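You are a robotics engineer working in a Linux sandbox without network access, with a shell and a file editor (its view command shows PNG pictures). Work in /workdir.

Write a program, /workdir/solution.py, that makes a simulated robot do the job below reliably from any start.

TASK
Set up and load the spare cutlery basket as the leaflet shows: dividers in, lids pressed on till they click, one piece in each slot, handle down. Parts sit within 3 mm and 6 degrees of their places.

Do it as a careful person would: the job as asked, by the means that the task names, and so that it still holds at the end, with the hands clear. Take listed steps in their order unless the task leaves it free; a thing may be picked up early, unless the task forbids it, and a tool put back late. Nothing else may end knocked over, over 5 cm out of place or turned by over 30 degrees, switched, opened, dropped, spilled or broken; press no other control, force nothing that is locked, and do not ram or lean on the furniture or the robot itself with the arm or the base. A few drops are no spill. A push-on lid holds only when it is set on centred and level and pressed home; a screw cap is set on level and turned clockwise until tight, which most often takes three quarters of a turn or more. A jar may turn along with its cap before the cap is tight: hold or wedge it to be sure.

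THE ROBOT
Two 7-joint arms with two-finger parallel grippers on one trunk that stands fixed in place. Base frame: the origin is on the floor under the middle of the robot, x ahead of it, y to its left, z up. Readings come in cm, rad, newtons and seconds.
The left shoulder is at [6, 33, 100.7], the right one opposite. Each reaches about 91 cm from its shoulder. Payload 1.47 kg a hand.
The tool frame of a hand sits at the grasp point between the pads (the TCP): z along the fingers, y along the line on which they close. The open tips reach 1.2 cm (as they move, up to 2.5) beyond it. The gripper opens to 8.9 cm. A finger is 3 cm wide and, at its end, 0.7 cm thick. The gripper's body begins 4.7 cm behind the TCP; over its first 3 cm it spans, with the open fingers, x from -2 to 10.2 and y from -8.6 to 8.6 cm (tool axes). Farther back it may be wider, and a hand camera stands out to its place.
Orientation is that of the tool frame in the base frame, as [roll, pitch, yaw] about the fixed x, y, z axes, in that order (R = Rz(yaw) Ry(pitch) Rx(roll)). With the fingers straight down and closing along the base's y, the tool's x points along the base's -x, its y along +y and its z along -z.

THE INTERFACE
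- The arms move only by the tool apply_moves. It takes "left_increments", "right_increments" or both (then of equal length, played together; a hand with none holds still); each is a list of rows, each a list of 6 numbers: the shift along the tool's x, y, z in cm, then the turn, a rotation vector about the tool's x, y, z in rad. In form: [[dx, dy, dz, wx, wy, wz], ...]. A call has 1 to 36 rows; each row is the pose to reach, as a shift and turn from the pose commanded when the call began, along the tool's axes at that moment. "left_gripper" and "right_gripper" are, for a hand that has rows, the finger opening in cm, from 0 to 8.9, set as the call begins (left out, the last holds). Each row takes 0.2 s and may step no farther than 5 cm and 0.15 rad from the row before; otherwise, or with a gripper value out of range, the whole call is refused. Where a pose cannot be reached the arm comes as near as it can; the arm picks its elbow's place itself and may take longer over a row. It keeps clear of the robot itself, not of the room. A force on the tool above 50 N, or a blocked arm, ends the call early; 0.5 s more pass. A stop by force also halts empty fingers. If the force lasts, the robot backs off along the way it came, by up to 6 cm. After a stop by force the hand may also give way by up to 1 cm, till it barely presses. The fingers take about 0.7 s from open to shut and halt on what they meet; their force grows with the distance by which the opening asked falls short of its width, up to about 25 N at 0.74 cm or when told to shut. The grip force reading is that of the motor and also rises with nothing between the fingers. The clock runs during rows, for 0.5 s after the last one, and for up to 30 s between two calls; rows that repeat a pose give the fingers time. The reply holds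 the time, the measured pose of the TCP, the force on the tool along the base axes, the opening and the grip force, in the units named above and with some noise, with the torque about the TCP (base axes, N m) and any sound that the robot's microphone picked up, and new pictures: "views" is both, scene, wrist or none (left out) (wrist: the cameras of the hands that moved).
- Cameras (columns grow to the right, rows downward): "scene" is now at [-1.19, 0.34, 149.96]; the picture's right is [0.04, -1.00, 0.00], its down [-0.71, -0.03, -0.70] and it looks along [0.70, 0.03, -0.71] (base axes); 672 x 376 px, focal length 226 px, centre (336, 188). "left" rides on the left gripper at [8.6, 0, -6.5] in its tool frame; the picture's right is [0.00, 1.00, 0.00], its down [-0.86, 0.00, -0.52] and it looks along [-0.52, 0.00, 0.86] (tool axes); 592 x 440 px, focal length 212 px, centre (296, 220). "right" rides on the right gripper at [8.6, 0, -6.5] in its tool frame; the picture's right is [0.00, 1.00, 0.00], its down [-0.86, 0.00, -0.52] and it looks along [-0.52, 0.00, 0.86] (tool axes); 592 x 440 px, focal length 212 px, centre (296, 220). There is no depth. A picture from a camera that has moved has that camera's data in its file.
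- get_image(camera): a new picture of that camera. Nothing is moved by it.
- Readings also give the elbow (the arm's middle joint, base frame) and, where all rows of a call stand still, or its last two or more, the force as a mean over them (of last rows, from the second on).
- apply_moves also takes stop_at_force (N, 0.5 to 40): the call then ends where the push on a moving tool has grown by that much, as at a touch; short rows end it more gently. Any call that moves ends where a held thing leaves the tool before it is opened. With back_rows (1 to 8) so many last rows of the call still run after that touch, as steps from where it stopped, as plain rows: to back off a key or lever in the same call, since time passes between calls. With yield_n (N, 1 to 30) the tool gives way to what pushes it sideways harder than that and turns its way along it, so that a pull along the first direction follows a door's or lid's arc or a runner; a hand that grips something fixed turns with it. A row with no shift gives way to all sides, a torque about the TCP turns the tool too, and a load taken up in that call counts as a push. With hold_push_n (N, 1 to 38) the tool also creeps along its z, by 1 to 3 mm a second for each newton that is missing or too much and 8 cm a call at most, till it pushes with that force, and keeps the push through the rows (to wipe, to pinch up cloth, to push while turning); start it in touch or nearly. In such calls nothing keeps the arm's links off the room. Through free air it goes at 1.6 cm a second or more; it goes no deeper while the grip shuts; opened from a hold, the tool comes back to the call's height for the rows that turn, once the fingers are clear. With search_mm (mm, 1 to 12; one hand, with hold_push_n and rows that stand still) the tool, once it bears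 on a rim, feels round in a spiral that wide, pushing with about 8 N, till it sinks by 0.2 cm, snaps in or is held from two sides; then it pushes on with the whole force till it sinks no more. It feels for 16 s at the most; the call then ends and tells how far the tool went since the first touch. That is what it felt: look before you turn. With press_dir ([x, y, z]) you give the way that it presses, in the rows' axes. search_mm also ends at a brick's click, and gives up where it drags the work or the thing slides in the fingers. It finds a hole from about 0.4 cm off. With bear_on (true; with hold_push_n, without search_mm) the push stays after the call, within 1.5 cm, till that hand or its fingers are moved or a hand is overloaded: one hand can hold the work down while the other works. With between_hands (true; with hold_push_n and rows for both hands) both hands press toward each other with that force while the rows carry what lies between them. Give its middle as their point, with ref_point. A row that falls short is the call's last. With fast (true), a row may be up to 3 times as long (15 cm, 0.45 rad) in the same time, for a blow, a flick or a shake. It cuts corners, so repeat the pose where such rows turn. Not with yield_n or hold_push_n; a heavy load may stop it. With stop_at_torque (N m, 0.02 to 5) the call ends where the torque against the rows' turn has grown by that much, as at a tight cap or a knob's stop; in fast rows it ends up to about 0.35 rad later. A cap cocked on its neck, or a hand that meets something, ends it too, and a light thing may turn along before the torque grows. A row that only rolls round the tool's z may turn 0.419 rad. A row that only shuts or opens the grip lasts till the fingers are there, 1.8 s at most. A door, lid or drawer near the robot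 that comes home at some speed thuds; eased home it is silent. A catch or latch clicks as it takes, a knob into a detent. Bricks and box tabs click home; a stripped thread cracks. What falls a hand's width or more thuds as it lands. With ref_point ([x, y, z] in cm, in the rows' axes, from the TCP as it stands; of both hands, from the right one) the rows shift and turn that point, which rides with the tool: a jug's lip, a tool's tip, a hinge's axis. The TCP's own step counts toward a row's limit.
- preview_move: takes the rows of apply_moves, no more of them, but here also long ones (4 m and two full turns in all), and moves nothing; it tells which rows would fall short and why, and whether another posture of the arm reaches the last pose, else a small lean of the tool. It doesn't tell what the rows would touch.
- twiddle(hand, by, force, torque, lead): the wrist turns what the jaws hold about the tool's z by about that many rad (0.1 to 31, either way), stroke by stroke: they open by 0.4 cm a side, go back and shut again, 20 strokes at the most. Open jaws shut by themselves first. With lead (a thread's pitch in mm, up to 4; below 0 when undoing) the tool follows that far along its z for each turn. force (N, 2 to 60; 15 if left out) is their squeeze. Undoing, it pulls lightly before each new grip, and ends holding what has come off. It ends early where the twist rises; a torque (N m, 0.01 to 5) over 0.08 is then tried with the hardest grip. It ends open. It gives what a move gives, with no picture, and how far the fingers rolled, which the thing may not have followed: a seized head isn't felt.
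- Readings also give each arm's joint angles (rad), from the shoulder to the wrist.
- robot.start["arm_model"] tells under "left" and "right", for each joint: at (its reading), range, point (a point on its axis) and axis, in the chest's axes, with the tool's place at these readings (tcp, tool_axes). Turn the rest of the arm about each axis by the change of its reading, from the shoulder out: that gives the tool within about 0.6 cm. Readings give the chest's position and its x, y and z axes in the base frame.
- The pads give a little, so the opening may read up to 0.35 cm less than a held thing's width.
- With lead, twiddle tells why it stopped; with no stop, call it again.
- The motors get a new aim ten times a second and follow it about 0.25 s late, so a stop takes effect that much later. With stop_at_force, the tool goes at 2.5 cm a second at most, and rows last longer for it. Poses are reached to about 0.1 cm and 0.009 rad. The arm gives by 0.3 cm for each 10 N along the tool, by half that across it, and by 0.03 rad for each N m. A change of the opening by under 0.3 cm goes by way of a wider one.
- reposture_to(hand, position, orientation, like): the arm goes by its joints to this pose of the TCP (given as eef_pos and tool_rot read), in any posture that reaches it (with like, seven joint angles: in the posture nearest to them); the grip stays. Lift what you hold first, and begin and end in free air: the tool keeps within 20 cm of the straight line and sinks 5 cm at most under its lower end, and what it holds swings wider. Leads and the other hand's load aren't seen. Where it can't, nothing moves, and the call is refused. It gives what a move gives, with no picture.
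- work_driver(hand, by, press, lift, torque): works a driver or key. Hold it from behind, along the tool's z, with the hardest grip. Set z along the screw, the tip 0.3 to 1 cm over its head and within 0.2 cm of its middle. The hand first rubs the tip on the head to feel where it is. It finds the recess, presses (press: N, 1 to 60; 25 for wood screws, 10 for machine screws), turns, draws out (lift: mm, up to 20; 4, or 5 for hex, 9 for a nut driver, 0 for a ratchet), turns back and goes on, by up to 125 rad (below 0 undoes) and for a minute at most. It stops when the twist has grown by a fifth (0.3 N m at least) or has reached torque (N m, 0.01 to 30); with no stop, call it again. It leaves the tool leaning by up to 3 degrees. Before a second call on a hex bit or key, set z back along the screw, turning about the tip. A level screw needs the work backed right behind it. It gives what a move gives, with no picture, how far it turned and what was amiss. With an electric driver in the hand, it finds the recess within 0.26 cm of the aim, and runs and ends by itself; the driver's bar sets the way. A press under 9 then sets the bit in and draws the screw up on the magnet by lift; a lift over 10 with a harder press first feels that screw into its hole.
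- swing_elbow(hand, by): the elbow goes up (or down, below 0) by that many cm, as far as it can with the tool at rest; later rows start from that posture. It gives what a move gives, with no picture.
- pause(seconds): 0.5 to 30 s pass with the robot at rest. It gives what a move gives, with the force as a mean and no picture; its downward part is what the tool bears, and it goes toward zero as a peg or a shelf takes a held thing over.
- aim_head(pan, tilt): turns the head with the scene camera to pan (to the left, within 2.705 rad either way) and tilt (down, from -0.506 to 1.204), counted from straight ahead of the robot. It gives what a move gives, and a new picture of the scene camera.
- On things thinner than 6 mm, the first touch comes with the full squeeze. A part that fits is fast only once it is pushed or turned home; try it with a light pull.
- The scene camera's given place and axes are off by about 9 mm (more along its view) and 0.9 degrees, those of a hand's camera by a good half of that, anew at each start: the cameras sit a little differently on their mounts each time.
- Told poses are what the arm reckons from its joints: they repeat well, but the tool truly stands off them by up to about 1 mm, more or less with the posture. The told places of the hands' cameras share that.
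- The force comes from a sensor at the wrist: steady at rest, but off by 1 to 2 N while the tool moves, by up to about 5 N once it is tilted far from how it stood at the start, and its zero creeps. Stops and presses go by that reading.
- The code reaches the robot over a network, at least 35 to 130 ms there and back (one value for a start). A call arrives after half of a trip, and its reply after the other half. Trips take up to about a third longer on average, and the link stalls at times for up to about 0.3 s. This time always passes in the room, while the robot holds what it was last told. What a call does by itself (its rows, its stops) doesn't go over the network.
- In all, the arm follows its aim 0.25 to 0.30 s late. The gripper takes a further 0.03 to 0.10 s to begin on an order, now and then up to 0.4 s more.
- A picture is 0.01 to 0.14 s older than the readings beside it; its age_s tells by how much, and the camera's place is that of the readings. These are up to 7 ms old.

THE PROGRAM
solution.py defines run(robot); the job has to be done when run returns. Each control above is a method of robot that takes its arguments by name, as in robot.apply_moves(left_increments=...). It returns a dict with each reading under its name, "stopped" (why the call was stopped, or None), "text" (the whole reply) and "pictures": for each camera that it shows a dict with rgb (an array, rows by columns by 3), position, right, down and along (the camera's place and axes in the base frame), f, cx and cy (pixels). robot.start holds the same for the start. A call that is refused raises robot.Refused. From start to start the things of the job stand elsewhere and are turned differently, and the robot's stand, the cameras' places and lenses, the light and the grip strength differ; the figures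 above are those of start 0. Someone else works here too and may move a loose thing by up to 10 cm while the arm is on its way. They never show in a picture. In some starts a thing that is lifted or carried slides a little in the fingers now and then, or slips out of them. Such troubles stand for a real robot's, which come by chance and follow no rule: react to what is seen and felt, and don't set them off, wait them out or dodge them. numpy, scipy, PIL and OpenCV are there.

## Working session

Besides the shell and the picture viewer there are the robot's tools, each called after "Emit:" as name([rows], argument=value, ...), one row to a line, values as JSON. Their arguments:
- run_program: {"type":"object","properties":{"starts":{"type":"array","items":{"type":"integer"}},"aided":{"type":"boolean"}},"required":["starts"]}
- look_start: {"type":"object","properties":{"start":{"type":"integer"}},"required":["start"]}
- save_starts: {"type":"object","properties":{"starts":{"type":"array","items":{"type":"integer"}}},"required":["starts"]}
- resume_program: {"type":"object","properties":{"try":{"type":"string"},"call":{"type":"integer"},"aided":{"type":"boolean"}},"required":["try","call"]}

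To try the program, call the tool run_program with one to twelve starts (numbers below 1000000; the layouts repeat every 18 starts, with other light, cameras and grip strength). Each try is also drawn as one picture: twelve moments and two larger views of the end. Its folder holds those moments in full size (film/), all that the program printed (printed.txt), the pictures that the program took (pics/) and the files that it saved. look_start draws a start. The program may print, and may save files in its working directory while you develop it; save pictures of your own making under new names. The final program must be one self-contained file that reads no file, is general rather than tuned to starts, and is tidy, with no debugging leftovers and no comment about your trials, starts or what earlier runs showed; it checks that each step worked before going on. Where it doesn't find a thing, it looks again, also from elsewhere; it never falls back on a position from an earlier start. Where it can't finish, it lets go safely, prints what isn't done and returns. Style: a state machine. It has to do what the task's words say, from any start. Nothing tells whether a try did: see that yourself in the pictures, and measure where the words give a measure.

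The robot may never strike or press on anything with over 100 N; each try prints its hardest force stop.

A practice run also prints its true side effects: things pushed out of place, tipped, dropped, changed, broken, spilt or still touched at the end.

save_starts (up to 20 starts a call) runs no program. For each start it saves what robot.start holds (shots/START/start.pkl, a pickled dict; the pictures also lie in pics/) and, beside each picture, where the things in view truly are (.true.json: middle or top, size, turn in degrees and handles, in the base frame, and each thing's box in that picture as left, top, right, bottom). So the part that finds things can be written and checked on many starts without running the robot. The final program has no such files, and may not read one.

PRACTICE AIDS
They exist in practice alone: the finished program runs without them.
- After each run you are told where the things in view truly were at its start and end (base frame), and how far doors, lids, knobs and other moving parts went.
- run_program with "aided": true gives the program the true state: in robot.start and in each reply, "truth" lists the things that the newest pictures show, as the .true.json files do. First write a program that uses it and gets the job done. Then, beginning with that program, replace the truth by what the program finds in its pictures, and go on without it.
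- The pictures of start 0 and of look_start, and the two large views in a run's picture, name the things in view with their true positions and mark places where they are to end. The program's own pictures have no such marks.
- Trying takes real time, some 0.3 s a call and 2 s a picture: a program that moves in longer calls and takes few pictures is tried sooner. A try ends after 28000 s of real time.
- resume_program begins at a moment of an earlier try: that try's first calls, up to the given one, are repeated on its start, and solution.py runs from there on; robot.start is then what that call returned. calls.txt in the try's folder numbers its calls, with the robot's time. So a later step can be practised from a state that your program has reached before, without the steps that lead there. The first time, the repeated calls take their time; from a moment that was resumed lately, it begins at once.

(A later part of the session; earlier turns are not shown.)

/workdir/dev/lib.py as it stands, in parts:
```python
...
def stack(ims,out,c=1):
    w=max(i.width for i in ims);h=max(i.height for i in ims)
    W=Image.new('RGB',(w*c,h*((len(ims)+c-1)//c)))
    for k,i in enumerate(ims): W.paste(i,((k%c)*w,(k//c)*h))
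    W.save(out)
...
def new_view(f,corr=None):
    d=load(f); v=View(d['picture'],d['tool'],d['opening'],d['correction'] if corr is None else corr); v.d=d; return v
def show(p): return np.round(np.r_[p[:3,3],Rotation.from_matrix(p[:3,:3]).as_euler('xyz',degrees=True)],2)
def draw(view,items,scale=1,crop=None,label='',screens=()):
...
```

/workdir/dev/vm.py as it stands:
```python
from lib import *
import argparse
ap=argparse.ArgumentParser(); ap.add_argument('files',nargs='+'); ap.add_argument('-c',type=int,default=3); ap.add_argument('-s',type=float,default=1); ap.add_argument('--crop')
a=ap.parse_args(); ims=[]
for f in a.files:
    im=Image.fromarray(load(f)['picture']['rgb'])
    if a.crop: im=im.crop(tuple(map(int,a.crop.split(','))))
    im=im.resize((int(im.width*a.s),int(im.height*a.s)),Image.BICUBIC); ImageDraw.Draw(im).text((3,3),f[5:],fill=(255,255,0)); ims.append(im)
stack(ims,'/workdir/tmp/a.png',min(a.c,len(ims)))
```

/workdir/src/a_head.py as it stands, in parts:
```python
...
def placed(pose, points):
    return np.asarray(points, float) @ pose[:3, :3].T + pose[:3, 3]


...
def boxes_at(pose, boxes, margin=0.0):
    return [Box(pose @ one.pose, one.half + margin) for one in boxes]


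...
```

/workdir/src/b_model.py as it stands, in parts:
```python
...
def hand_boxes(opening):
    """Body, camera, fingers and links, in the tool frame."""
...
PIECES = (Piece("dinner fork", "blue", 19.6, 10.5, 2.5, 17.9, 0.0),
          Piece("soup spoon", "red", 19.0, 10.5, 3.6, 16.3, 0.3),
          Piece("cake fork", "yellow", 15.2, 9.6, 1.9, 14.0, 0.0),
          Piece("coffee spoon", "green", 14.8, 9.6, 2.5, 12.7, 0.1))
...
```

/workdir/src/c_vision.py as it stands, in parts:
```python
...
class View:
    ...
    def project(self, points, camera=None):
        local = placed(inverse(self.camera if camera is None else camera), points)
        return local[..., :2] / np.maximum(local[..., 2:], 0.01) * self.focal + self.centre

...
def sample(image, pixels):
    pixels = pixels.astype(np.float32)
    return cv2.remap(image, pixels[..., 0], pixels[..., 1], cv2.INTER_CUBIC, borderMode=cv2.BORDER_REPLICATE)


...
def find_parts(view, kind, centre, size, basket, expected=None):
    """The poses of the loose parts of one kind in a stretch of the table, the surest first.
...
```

```bash
cd /workdir && for s in 1 0; do echo START $s; sed -n '/== hand_over dinner fork 1/,$p' runs/012_start$s/printed.txt | grep -E "==|HELD|fit|stopped" | grep -v -E "== (choose|pick)" | cut -c1-135 | sed 's/truth - model//; s/ q \[.*\] stopped.*/ STOP/' | head -120; done
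```

```text
START 1
== hand_over dinner fork 1 (call 172, cpu 38, real 430)
     HELD dinner fork  [-0.08  0.06  0.17] truth -180.0 90 model [  0.03   0.1  -89.59]
     HELD dinner fork  [-0.08  0.06  0.17] truth -180.0 90 model [  0.03   0.1  -89.59]
     fit dinner fork share 0.98 moved [-0.23 -0.03  0.07] [ 0.01 -2.84 -0.01] at [ 53.05 -12.86  82.22] [  0.04  -2.74 -89.61]
== insert_piece dinner fork 1 (call 184, cpu 41, real 456)
     HELD dinner fork  [ 0.3  -0.07  0.11] truth -91.0 3 model [-71.07 -89.67  71.05]
     fit dinner fork share 0.96 moved [-0.34  0.   -0.03] [-0.01 -0.08 -0.13] at [58.94  6.79 95.25] [-81.61 -89.82  81.59]
     HELD dinner fork  [ 0.17 -0.14  0.33] truth -91.0 3 model [-81.61 -89.82  81.53]
     fit dinner fork share 0.95 moved [-0.07 -0.01 -0.03] [ 0.03 -0.24  0.27] at [72.69  6.79 95.61] [-115.87  -89.5   115.82]
     fit assembly share 0.79 moved [ 0.08  0.02 -0.01] [-0.02 -0.01 -0.4 ] at [69.46 -2.15 74.79] [-0.02 -0.01 -0.49]
     fit lid share 0.76 moved [ 0.04 -0.02  0.01] [0.  0.  0.1] at [69.58  6.86 82.69] [ 0.    0.   -0.39]
  193 t350 r app 16 [72.2, 6.82, 102.16] F [0.4, -0.4, 0.8] w 2.44 STOP
     HELD dinner fork  [ 0.17 -0.04  0.4 ] truth -91.0 3 model [  6.05 -89.7   -6.69]
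     fit dinner fork share 0.96 moved [-0.02  0.02 -0.04] [0.01 0.12 0.01] at [72.75  6.95 95.69] [  3.54 -89.58  -4.17]
     fit assembly share 0.82 moved [-0.01 -0.02 -0.02] [-0.01 -0.06  0.23] at [69.46 -2.17 74.78] [-0.01 -0.06 -0.26]
     fit lid share 0.85 moved [ 0.09 -0.02  0.01] [ 0.    0.   -0.03] at [69.58  6.84 82.69] [ 0.    0.   -0.29]
  197 t356 r app 14 [72.24, 6.79, 102.18] F [0.5, -0.3, 1.0] w 2.44 STOP
     HELD dinner fork  [ 0.03 -0.14  0.47] truth -91.0 3 model [ 32.86 -89.78 -33.42]
     fit dinner fork share 0.98 moved [-0.03 -0.01 -0.03] [0.   0.38 0.07] at [72.94  6.82 95.6 ] [  5.1  -89.44  -5.66]
     fit assembly share 0.82 moved [ 0.01  0.   -0.03] [-0.01 -0.06 -0.17] at [69.47 -2.17 74.77] [-0.01 -0.06 -0.43]
     fit lid share 0.87 moved [ 0.03 -0.01  0.  ] [0.   0.   0.03] at [69.56  6.85 82.68] [ 0.   0.  -0.4]
  201 t362 r app 15 [71.95, 6.83, 102.18] F [0.0, -0.4, 1.0] w 2.44 STOP
     HELD dinner fork  [ 0.08 -0.12  0.43] truth -91.0 3 model [179.72 -89.87 179.74]
     fit dinner fork share 0.98 moved [ 0.02  0.01 -0.04] [ 0.02 -0.01 -0.06] at [72.76  6.84 95.69] [ 156.4   -89.85 -156.92]
     fit assembly share 0.84 moved [ 0.    0.02 -0.01] [-0.01 -0.01  0.03] at [69.47 -2.16 74.79] [-0.01 -0.01 -0.4 ]
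     fit lid share 0.85 moved [ 0.05 -0.01  0.01] [-0.    0.    0.06] at [69.58  6.87 82.7 ] [-0.    0.   -0.33]
     fit assembly share 0.80 moved [-0.01 -0.   -0.04] [-0.01  0.03  0.11] at [69.45 -2.16 74.76] [-0.01  0.03 -0.29]
     fit dinner fork share 0.95 moved [-0.08 -0.04 -0.07] [ 0.05 -0.41  0.24] at [59.19 36.83 76.16] [  0.05  -0.41 179.74]
     fit dinner fork share 0.70 moved [ 0.29 -0.06 -0.43] [ 0.33 -0.25 -2.87] at [59.22 32.44 75.79] [  0.34  -0.24 178.89]
== hand_over dinner fork 2 (call 216, cpu 45, real 525)
     HELD dinner fork  [-0.03 -0.05  0.11] truth 179.0 90 model [  0.08  -0.02 -90.26]
     HELD dinner fork  [-0.03 -0.05  0.11] truth 179.0 90 model [  0.08  -0.02 -90.26]
     fit dinner fork share 0.97 moved [-0.13 -0.02 -0.01] [-0.   -2.43 -0.1 ] at [ 52.8  -13.24  82.05] [  0.08  -2.45 -90.36]
== insert_piece dinner fork 2 (call 227, cpu 48, real 552)
     HELD dinner fork  [ 0.17 -0.07  0.09] truth -91.0 3 model [-148.61  -89.86  148.24]
     fit dinner fork share 0.95 moved [-0.36 -0.03 -0.03] [ 0.04  0.22 -0.03] at [59.04  6.85 95.46] [-27.01 -89.89  26.68]
     HELD dinner fork  [ 0.18 -0.06  0.35] truth -91.0 3 model [-27.01 -89.89  26.68]
     fit dinner fork share 0.82 moved [-0.05 -0.02 -0.03] [ 0.01 -0.12 -0.02] at [69.46  6.84 95.59] [-138.23  -89.97  137.91]
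     fit assembly share 0.78 moved [ 0.03 -0.   -0.04] [-0.    0.07 -0.08] at [69.48 -2.16 74.76] [-0.    0.07 -0.36]
     fit lid share 0.90 moved [ 0.01 -0.01  0.02] [ 0.   -0.    0.08] at [69.56  6.86 82.68] [ 0.   -0.   -0.28]
  236 t424 r app 15 [68.98, 6.93, 102.16] F [0.4, -0.4, 0.8] w 2.48 STOP
     HELD dinner fork  [ 0.08 -0.03  0.44] truth -91.0 3 model [-138.23  -89.97  137.96]
     fit dinner fork share 0.80 moved [-0.05  0.08 -0.02] [-0.02  0.13  0.4 ] at [69.53  6.95 95.61] [-76.68 -89.56  76.39]
     fit assembly share 0.77 moved [ 0.   -0.02 -0.05] [ 0.01  0.07 -0.03] at [69.48 -2.18 74.75] [ 0.01  0.07 -0.39]
     fit lid share 1.00 moved [ 0.01 -0.01  0.01] [-0.   -0.    0.18] at [69.57  6.85 82.66] [-0.   -0.   -0.21]
  240 t430 r app 15 [69.06, 6.84, 102.18] F [0.5, -0.5, 0.8] w 2.48 STOP
     HELD dinner fork  [ 0.02 -0.09  0.48] truth -91.0 3 model [ 106.38  -89.95 -106.67]
     fit dinner fork share 0.83 moved [ 0.01  0.06 -0.03] [-0.05  0.14  0.07] at [69.68  6.94 95.63] [ -7.8  -89.88   7.46]
     fit assembly share 0.82 moved [ 0.01  0.02 -0.04] [-0.    0.06 -0.03] at [69.5  -2.16 74.76] [-0.    0.06 -0.42]
     fit lid share 0.90 moved [ 0.01 -0.01  0.02] [ 0.   -0.    0.13] at [69.59  6.86 82.68] [ 0.   -0.   -0.29]
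  244 t437 r app 15 [68.79, 6.77, 102.19] F [0.4, -0.4, 0.6] w 2.48 STOP
     HELD dinner fork  [ 0.09 -0.14  0.48] truth -91.0 3 model [ -3.93 -89.76   3.65]
     fit dinner fork share 0.86 moved [ 0.01 -0.08 -0.04] [ 0.   -0.05 -0.26] at [69.46  6.79 95.63] [ 53.53 -89.69 -53.81]
     fit assembly share 0.78 moved [-0.    0.   -0.02] [-0.01  0.05  0.06] at [69.5  -2.16 74.78] [-0.01  0.05 -0.36]
     fit lid share 0.87 moved [ 0.01 -0.01  0.02] [ 0.   -0.    0.06] at [69.58  6.87 82.7 ] [ 0.  -0.  -0.3]
     fit assembly share 0.78 moved [-0.1   0.01 -0.03] [-0.01 -0.02  0.15] at [69.4  -2.15 74.77] [-0.01 -0.02 -0.22]
     fit dinner fork share 1.00 moved [-0.08 -0.01 -0.12] [ 0.06 -0.52  0.47] at [59.21 32.41 76.12] [   0.06   -0.52 -179.99]
== hand_over dinner fork 3 (call 259, cpu 52, real 621)
     HELD dinner fork  [-0.11  0.06  0.06] truth 180.0 90 model [  0.08   0.1  -89.97]
     HELD dinner fork  [-0.11 -0.04  0.06] truth 180.0 90 model [  0.08   0.1  -89.97]
     fit dinner fork share 0.97 moved [-0.2  -0.02  0.04] [-0.02 -2.39 -0.27] at [ 52.96 -12.88  82.15] [  0.07  -2.29 -90.24]
== insert_piece dinner fork 3 (call 270, cpu 54, real 645)
     HELD dinner fork  [ 0.31 -0.08  0.15] truth -91.0 3 model [-71.07 -89.67  71.17]
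     fit dinner fork share 0.93 moved [-0.29 -0.   -0.05] [-0.07 -0.33  0.13] at [58.98  6.76 95.46] [-117.15  -89.51  117.19]
     HELD dinner fork  [ 0.2  -0.08  0.45] truth -92.0 3 model [-137.55  -89.85  137.01]
     fit dinner fork share 0.83 moved [-0.01 -0.05 -0.03] [ 0.05  0.11 -0.24] at [66.22  6.86 95.74] [ 88.55 -89.86 -89.04]
     fit assembly share 0.85 moved [ 0.01 -0.01 -0.04] [-0.02 -0.02 -0.02] at [69.41 -2.15 74.76] [-0.02 -0.02 -0.23]
     fit lid share 0.90 moved [-0.03 -0.01  0.  ] [-0.   -0.01 -0.06] at [69.42  6.87 82.66] [-0.   -0.01 -0.29]
  279 t497 r app 15 [65.55, 6.98, 102.07] F [0.3, -0.7, 0.7] w 2.48 STOP
     HELD dinner fork  [ 0.15 -0.09  0.45] truth -91.0 3 model [-39.98 -89.77  39.81]
     fit dinner fork share 0.82 moved [-0.06 -0.03 -0.02] [ 0.02  0.15 -0.1 ] at [66.15  6.87 95.58] [ -7.77 -89.67   7.62]
     fit assembly share 0.86 moved [ 0.    0.   -0.06] [-0.03 -0.01  0.03] at [69.41 -2.15 74.74] [-0.03 -0.01 -0.2 ]
     fit lid share 0.86 moved [-0.   -0.01  0.01] [-0.   -0.01 -0.03] at [69.44  6.87 82.66] [-0.   -0.01 -0.23]
  283 t503 r app 15 [65.68, 7.01, 102.08] F [0.8, -0.4, 0.7] w 2.48 STOP
     HELD dinner fork  [ 0.08 -0.05  0.52] truth -92.0 3 model [ -7.77 -89.67   7.09]
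     fit dinner fork share 0.82 moved [ 0.01 -0.01 -0.04] [ 0.05  0.2  -0.04] at [66.23  6.84 95.59] [ -0.5  -89.47  -0.12]
     fit assembly share 0.85 moved [ 0.02 -0.01 -0.05] [-0.01 -0.03 -0.11] at [69.44 -2.15 74.75] [-0.01 -0.03 -0.31]
     fit lid share 0.92 moved [ 0.01 -0.01  0.01] [-0.   -0.    0.03] at [69.49  6.87 82.66] [-0.   -0.   -0.28]
  287 t509 r app 15 [65.42, 7.03, 102.07] F [0.6, -0.7, 1.1] w 2.48 STOP
     HELD dinner fork  [ 0.07 -0.05  0.47] truth -91.0 3 model [ -2.92 -89.93   2.88]
     fit dinner fork share 0.89 moved [-0.03  0.01 -0.03] [0.02 0.16 0.09] at [66.14  6.85 95.6 ] [-22.57 -89.75  22.55]
     fit assembly share 0.84 moved [-0.03 -0.01 -0.05] [-0.02 -0.01  0.06] at [69.41 -2.16 74.75] [-0.02 -0.01 -0.25]
     fit lid share 0.94 moved [ 0.   -0.01  0.02] [-0.   -0.01 -0.03] at [69.45  6.87 82.67] [-0.   -0.01 -0.27]
     fit assembly share 0.78 moved [-0.06  0.03 -0.04] [-0.01 -0.05 -0.04] at [69.36 -2.13 74.76] [-0.01 -0.05 -0.29]
     fit soup spoon share 0.86 moved [-0.04 -0.09  0.16] [-0.06 -0.04  0.01] at [59.45 17.45 76.36] [ -0.06  -0.04 179.77]
     fit soup spoon share 0.91 moved [-0.06 -0.02  0.07] [ 0.02 -0.48  0.4 ] at [59.49 27.61 76.31] [  0.02  -0.48 179.75]
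     fit soup spoon share 0.92 moved [ 0.15  0.01 -0.22] [ 0.16  0.16 -0.88] at [59.51 22.46 75.97] [  0.16   0.17 179.64]
== hand_over soup spoon 1 (call 302, cpu 58, real 714)
     HELD soup spoon  [-0.01 -0.03 -0.23] truth 180.0 90 model [ -0.08  -0.19 -89.94]
     HELD soup spoon  [-0.01 -0.03 -0.23] truth 180.0 90 model [ -0.08  -0.19 -89.94]
     fit soup spoon share 0.95 moved [-0.09 -0.06 -0.16] [ 0.02 -2.34  0.07] at [ 52.96 -12.89  81.92] [ -0.07  -2.53 -89.87]
== insert_piece soup spoon 1 (call 314, cpu 62, real 746)
     HELD soup spoon  [ 0.45 -0.04  0.04] truth -90.0 3 model [ 91.54 -89.69 -91.64]
     fit soup spoon share 0.92 moved [-0.31 -0.01 -0.06] [ 0.16 -0.16 -0.36] at [58.94  0.97 95.15] [ 104.37  -89.31 -104.31]
     HELD soup spoon  [ 0.31 -0.06  0.36] truth -91.0 3 model [-89.06 -89.86  88.67]
     fit soup spoon share 0.90 moved [-0.03  0.07 -0.04] [-0.02  0.19  0.16] at [72.61  0.8  95.31] [-57.59 -89.64  57.18]
     fit assembly share 0.77 moved [0.11 0.05 0.03] [ 0.02  0.01 -0.23] at [69.46 -2.07 74.83] [ 0.02  0.01 -0.52]
     fit lid share 0.82 moved [ 0.06 -0.01  0.02] [-0.    0.    0.15] at [69.54  0.91 82.75] [-0.    0.   -0.37]
  323 t573 r app 15 [72.13, 0.83, 100.6] F [0.7, -0.5, 0.7] w 3.56 STOP
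     HELD soup spoon  [ 0.32 -0.17  0.34] truth -91.0 3 model [ 53.46 -89.97 -54.05]
     fit soup spoon share 0.94 moved [-0.03 -0.01 -0.04] [-0.05 -0.07  0.15] at [72.83  0.84 95.43] [-114.03  -89.87  113.4 ]
     fit assembly share 0.75 moved [-0.03 -0.04  0.01] [ 0.02 -0.01  0.2 ] at [69.43 -2.11 74.81] [ 0.02 -0.01 -0.32]
     fit lid share 0.84 moved [ 0.02 -0.01  0.03] [ 0.   -0.01  0.01] at [69.45  0.87 82.73] [ 0.   -0.01 -0.31]
  327 t579 r app 14 [72.14, 0.84, 100.61] F [0.3, -0.6, 0.8] w 3.56 STOP
     HELD soup spoon  [ 0.27 -0.13  0.39] truth -91.0 3 model [ 98.51 -89.64 -99.1 ]
     fit soup spoon share 0.95 moved [-0.03 -0.03 -0.04] [-0.02  0.18 -0.02] at [72.75  0.8  95.38] [ 72.1 -89.6 -72.7]
     fit assembly share 0.74 moved [-0.   -0.03  0.  ] [ 0.03 -0.01  0.07] at [69.43 -2.14 74.8 ] [ 0.03 -0.01 -0.25]
     fit lid share 0.73 moved [-0.   -0.01  0.02] [ 0.   -0.01  0.  ] at [69.42  0.85 82.72] [ 0.   -0.01 -0.25]
  331 t585 r app 15 [71.82, 0.84, 100.61] F [0.4, -0.5, 0.8] w 3.56 STOP
     HELD soup spoon  [ 0.2  -0.14  0.39] truth -90.0 3 model [ -3.67 -89.88   3.59]
     fit soup spoon share 0.94 moved [ 0.01  0.01 -0.05] [-0.01  0.15  0.03] at [72.52  0.84 95.43] [ -7.1  -89.72   7.02]
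     fit assembly share 0.73 moved [0.07 0.04 0.01] [ 0.03  0.   -0.45] at [69.49 -2.1  74.81] [ 0.03  0.   -0.7 ]
     fit lid share 0.88 moved [ 0.02 -0.01  0.01] [0.   0.   0.06] at [69.54  0.89 82.72] [ 0.    0.   -0.64]
     fit assembly share 0.78 moved [-0.07 -0.01  0.  ] [0.01 0.04 0.37] at [69.41 -2.11 74.8 ] [ 0.01  0.04 -0.33]
     fit soup spoon share 0.83 moved [-0.08 -0.04  0.08] [0.11 0.14 0.58] at [59.48 22.49 76.27] [   0.11    0.14 -179.99]
     fit soup spoon share 0.92 moved [ 0.09  0.02 -0.28] [ 0.23 -0.76 -1.19] at [59.53 17.36 75.97] [  0.24  -0.76 179.28]
== hand_over soup spoon 2 (call 346, cpu 66, real 814)
     HELD soup spoon  [-0.03 -0.1  -0.05] truth 180.0 90 model [  0.08  -0.02 -89.85]
     HELD soup spoon  [-0.03 -0.1  -0.05] truth 180.0 90 model [  0.08  -0.02 -89.85]
     fit soup spoon share 0.93 moved [-0.11 -0.01  0.01] [-0.01 -2.51 -0.12] at [ 52.91 -12.81  82.12] [  0.08  -2.53 -89.98]
START 0
== hand_over dinner fork 1 (call 168, cpu 36, real 415)
     HELD dinner fork  [ 0.13 -0.01  0.15] truth -180.0 90 model [ -0.03  -0.3  -90.03]
     HELD dinner fork  [ 0.13 -0.01  0.15] truth -180.0 90 model [ -0.03  -0.3  -90.03]
     fit dinner fork share 0.84 moved [-0.16  0.14  0.12] [ 0.06 -2.52 -0.02] at [ 63.21 -18.05  82.26] [  0.04  -2.83 -90.04]
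== insert_piece dinner fork 1 (call 180, cpu 38, real 440)
     HELD dinner fork  [ 0.28 -0.01  0.17] truth -89.0 3 model [ 10.87 -89.71 -10.59]
     fit dinner fork share 0.89 moved [ 0.17 -0.03 -0.05] [-0.38 -0.17 -0.09] at [68.8  1.6 95.8] [ 50.84 -89.82 -50.94]
     HELD dinner fork  [ 0.24 -0.01 -0.09] truth -89.0 3 model [-168.53  -89.82  168.88]
     fit dinner fork share 0.93 moved [ 0.01  0.01 -0.02] [ 0.11 -0.06  0.15] at [82.69  1.7  95.79] [-142.43  -89.7   142.89]
     fit assembly share 0.80 moved [-0.11  0.   -0.01] [ 0.   -0.   -0.14] at [79.24 -7.31 74.79] [ 0.   -0.    0.26]
     fit lid share 0.00 moved [0. 0. 0.] [0. 0. 0.] at [79.21  1.72 82.69] [0.   0.   0.26]
  189 t339 r app 15 [81.57, 1.76, 101.89] F [0.1, -0.9, 1.0] w 2.48 STOP
     HELD dinner fork  [ 0.22 -0.01 -0.02] truth -89.0 3 model [-33.51 -89.66  33.97]
     fit dinner fork share 0.89 moved [ 0.01  0.01 -0.01] [ 0.09  0.01 -0.05] at [82.39  1.73 95.74] [-25.63 -89.68  26.18]
     fit assembly share 0.65 moved [ 0.09  0.05 -0.11] [0.13 0.05 0.04] at [79.32 -7.25 74.69] [0.13 0.05 0.3 ]
     fit lid share 0.00 moved [0. 0. 0.] [0. 0. 0.] at [79.29  1.77 82.59] [0.  0.  0.3]
  193 t343 r app 14 [81.79, 1.88, 101.9] F [0.1, -1.1, 0.8] w 2.48 STOP
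     HELD dinner fork  [ 0.17  0.02 -0.12] truth -89.0 3 model [ 13.83 -89.53 -13.64]
     fit dinner fork share 0.93 moved [ 0.    0.   -0.01] [0.06 0.11 0.06] at [82.63  1.68 95.62] [  5.69 -89.43  -5.44]
     fit assembly share 0.60 moved [ 0.14  0.06 -0.12] [ 0.14  0.05 -0.71] at [79.47 -7.18 74.68] [ 0.14  0.05 -0.41]
     fit lid share 0.00 moved [0. 0. 0.] [0. 0. 0.] at [79.55  1.83 82.58] [ 0.    0.   -0.41]
  197 t348 r app 14 [81.84, 1.83, 101.86] F [0.2, -0.8, 0.7] w 2.48 STOP
     HELD dinner fork  [ 0.24 -0.03 -0.06] truth -90.0 2 model [-177.92  -89.65  177.15]
     fit dinner fork share 0.93 moved [ 0. -0. -0.] [0.06 0.22 0.02] at [82.74  1.83 95.56] [-167.2   -89.87  166.49]
     fit assembly share 0.65 moved [-0.18 -0.05 -0.09] [0.08 0.04 0.74] at [79.29 -7.24 74.71] [0.08 0.04 0.33]
     fit lid share 0.00 moved [0. 0. 0.] [0. 0. 0.] at [79.26  1.78 82.61] [0.   0.   0.33]
  201 t353 r app 15 [81.85, 1.75, 101.86] F [0.2, -0.9, 0.5] w 2.48 STOP
     HELD dinner fork  [ 0.15 -0.02 -0.09] truth -90.0 3 model [-116.15  -89.97  116.26]
     fit dinner fork share 0.87 moved [-0.03 -0.01 -0.01] [ 0.12  0.23 -0.01] at [82.73  1.81 95.57] [ -4.57 -89.78   4.8 ]
     fit assembly share 0.81 moved [-0.02  0.01  0.01] [-0.01 -0.01 -0.5 ] at [79.28 -7.24 74.81] [-0.01 -0.01 -0.17]
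     fit lid share 0.00 moved [0. 0. 0.] [0. 0. 0.] at [79.32  1.79 82.71] [ 0.    0.   -0.17]
  205 t359 r app 15 [81.39, 1.76, 101.9] F [0.3, -0.7, 0.9] w 2.48 STOP
== recover dinner fork 1 (call 206, cpu 41, real 490)
== finish dinner fork 1 (call 206, cpu 41, real 490)
```

```bash
cd /workdir && python3 dev/vm.py runs/012_start12/v018[01]* $(ls runs/012_start1/v*hand_over* | head -2) $(ls runs/012_start1/v*insert_piece* | head -2) $(ls runs/012_start0/v*insert_piece* | head -2) runs/012_start1/v0376* -c 3
```

```text
(no output)
```

View /workdir/tmp/a.png

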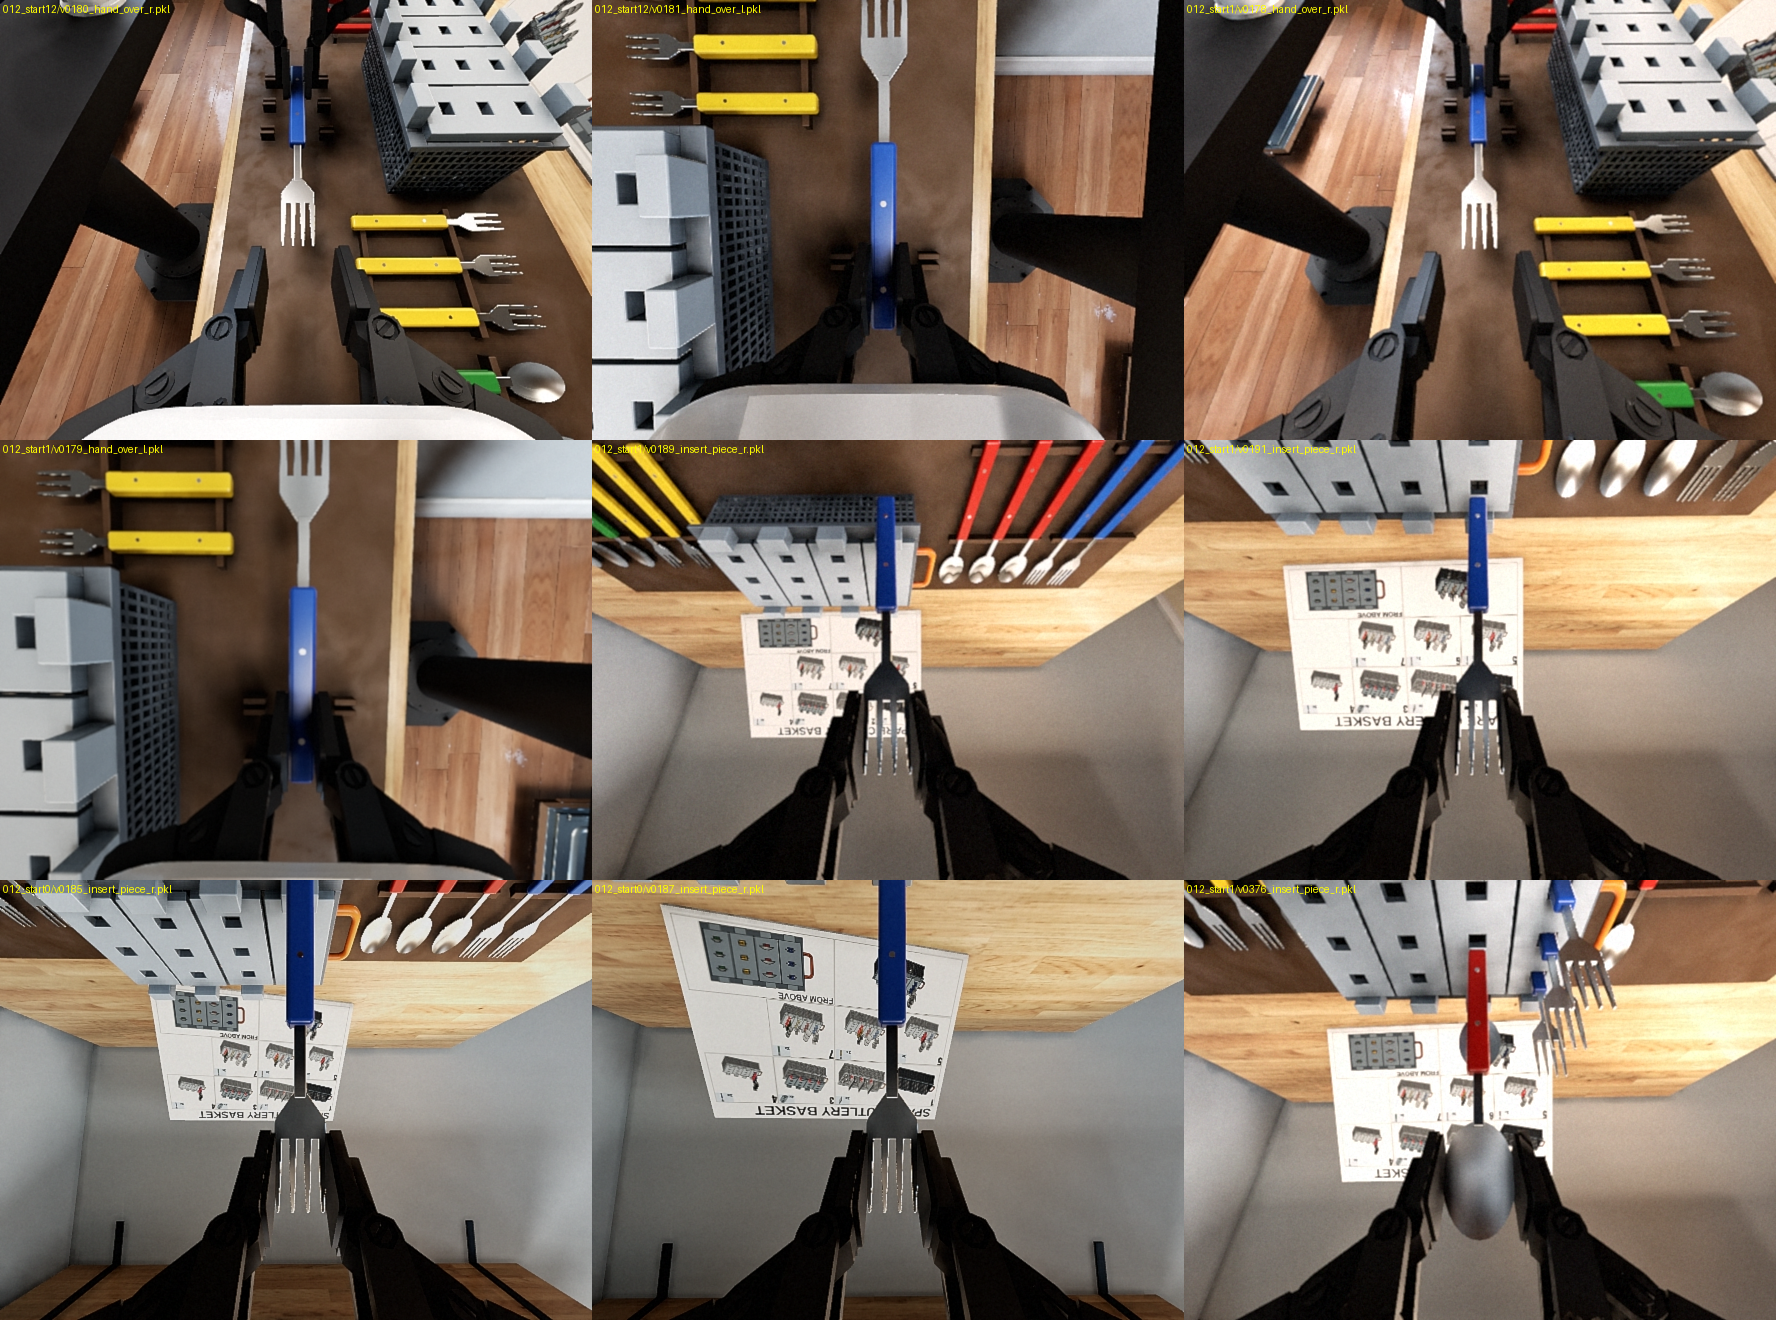

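```bash
cd /workdir && export OMP_NUM_THREADS=1 OPENBLAS_NUM_THREADS=1; cat > tmp/t.py <<'EOF'
import sys; sys.path.insert(0,'/workdir/dev')
from lib import *
ims=[]
for run,n in (('012_start1',178),('012_start12',180),('012_start0',174),('012_start1',308)):
    fs=[f for f in sorted(glob.glob(f'runs/{run}/v*hand_over*')) if n-3<=int(f.split('/v')[1][:4])<=n+3]
    t,g=[new_view(f) for f in fs]; k=[p for p in PIECES if p.name==g.d['load'][1]][0]; pose=g.tool@g.d['load'][2]
    scr=boxes_at(t.tool,hand_boxes(t.d['opening']),.15)+boxes_at(g.tool,hand_boxes(g.d['opening']),.15)
    ims.append(draw(t,[(pose,k)],8,(270,50,322,160),fs[0],scr)); ims.append(draw(g,[(pose,k)],4,(244,130,348,350),fs[1],scr))
stack([ims[i] for i in (0,2,4,6,1,3,5,7)],'tmp/a.png',4)
EOF
python3 tmp/t.py
```

```text
(no output)
```

View /workdir/tmp/a.png

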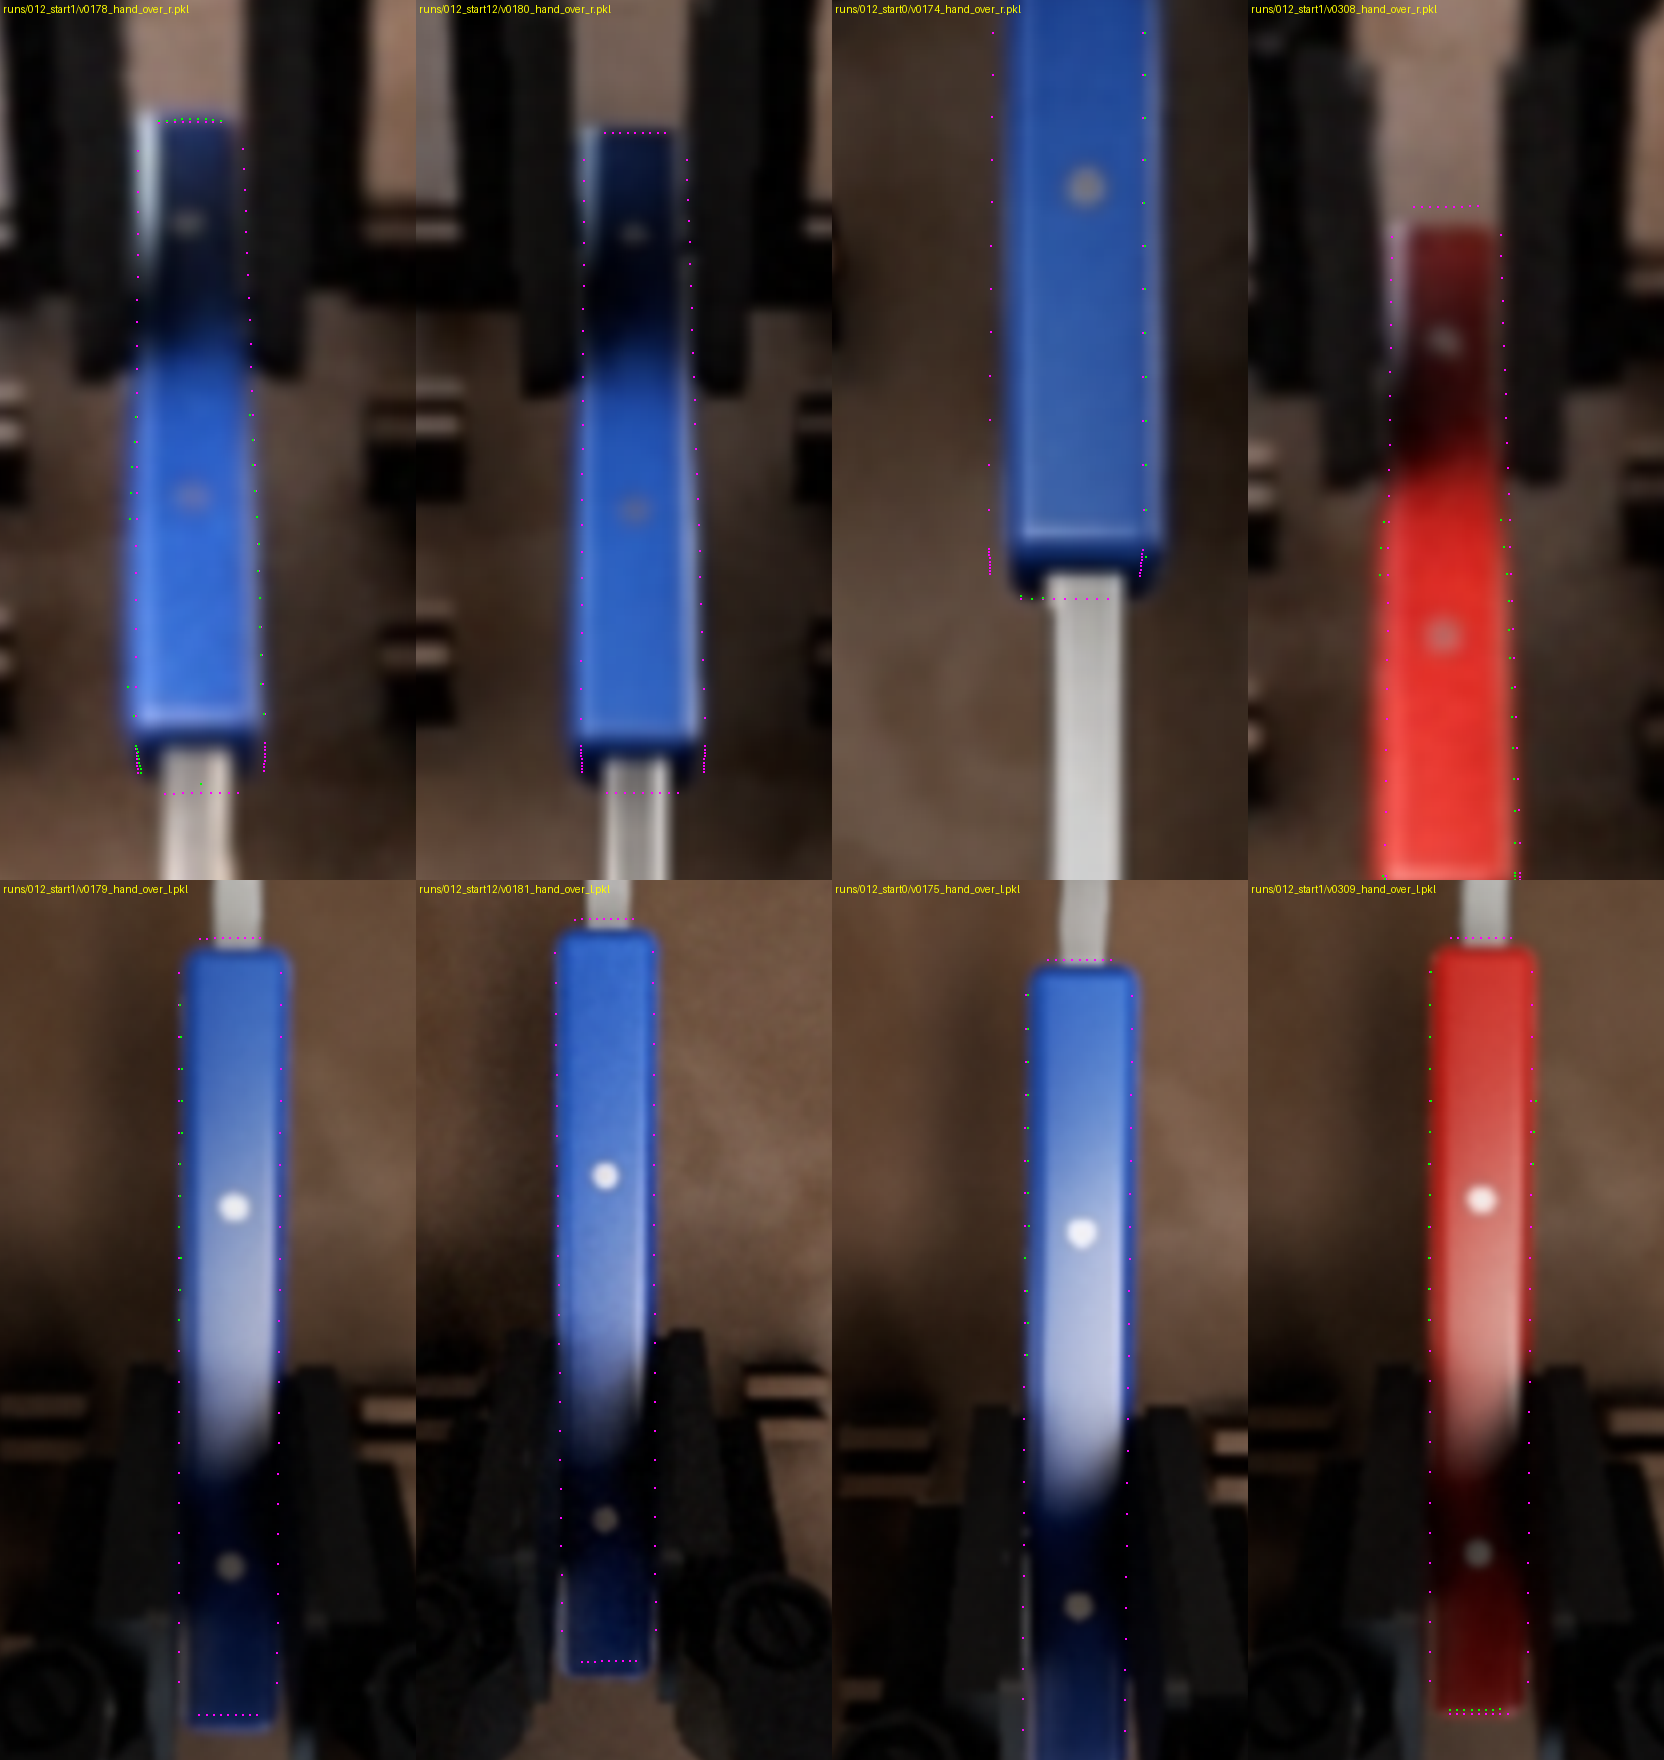

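```bash
cd /workdir && export OMP_NUM_THREADS=1 OPENBLAS_NUM_THREADS=1; ls runs/012_start12/v*set_lid* runs/012_start0/v*search*; cat > tmp/t.py <<'EOF'
import sys; sys.path.insert(0,'/workdir/dev')
from lib import *
ims=[]
def rect(v,pose,lab):
    S=60; xs=np.arange(8,21,1/S); ys=np.arange(-2.5,2.5,1/S)
    P=np.stack([*np.meshgrid(xs,ys),np.zeros((len(ys),len(xs)))],-1)
    im=Image.fromarray(np.clip(sample(v.rgb,v.project(placed(pose,P))),0,255).astype(np.uint8)); d=ImageDraw.Draw(im)
    for x in range(8,21):
        d.text(((x-8)*S+2,0),str(x),fill=(255,255,0))
        for y in range(-2,3): d.ellipse([(x-8)*S-1,(y+2.5)*S-1,(x-8)*S+1,(y+2.5)*S+1],fill=(255,0,255))
    d.text((3,280),lab,fill=(255,255,0)); return im
for f,ks in ((sorted(glob.glob('runs/012_start12/v*pick_l*'))[-1],(0,)),(sorted(glob.glob('runs/012_start1/v*pick_l*'))[-2],(1,)),(sorted(glob.glob('runs/012_start0/v*search_r*'))[-1],(2,3))):
    v=new_view(f)
    for k in ks:
        k=PIECES[k]; ps=find_parts(v,k,v.camera[:2,3],(30,30),v.d['basket']); p=min(ps,key=lambda p:abs(p[1,3]-v.camera[1,3])); ims.append(rect(v,p,f+str(show(p))))
for f in (sorted(glob.glob('runs/012_start12/v*hand_over_r*'))[0],sorted(glob.glob('runs/012_start1/v*hand_over_r*'))[-1],sorted(glob.glob('runs/012_start1/v*hand_over_r*'))[0],sorted(glob.glob('runs/012_start0/v*hand_over_r*'))[0]):
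    v=new_view(f); o=v.d['other']; ims.append(rect(v,o[0]@o[2][2],f))
stack(ims,'tmp/a.png',2)
EOF
python3 tmp/t.py
```

```text
runs/012_start0/v0022_search_l.pkl
runs/012_start0/v0025_search_r.pkl
runs/012_start0/v0027_search_r.pkl
runs/012_start12/v0093_set_lid_l.pkl
runs/012_start12/v0114_set_lid_l.pkl
runs/012_start12/v0136_set_lid_l.pkl
runs/012_start12/v0157_set_lid_r.pkl
```

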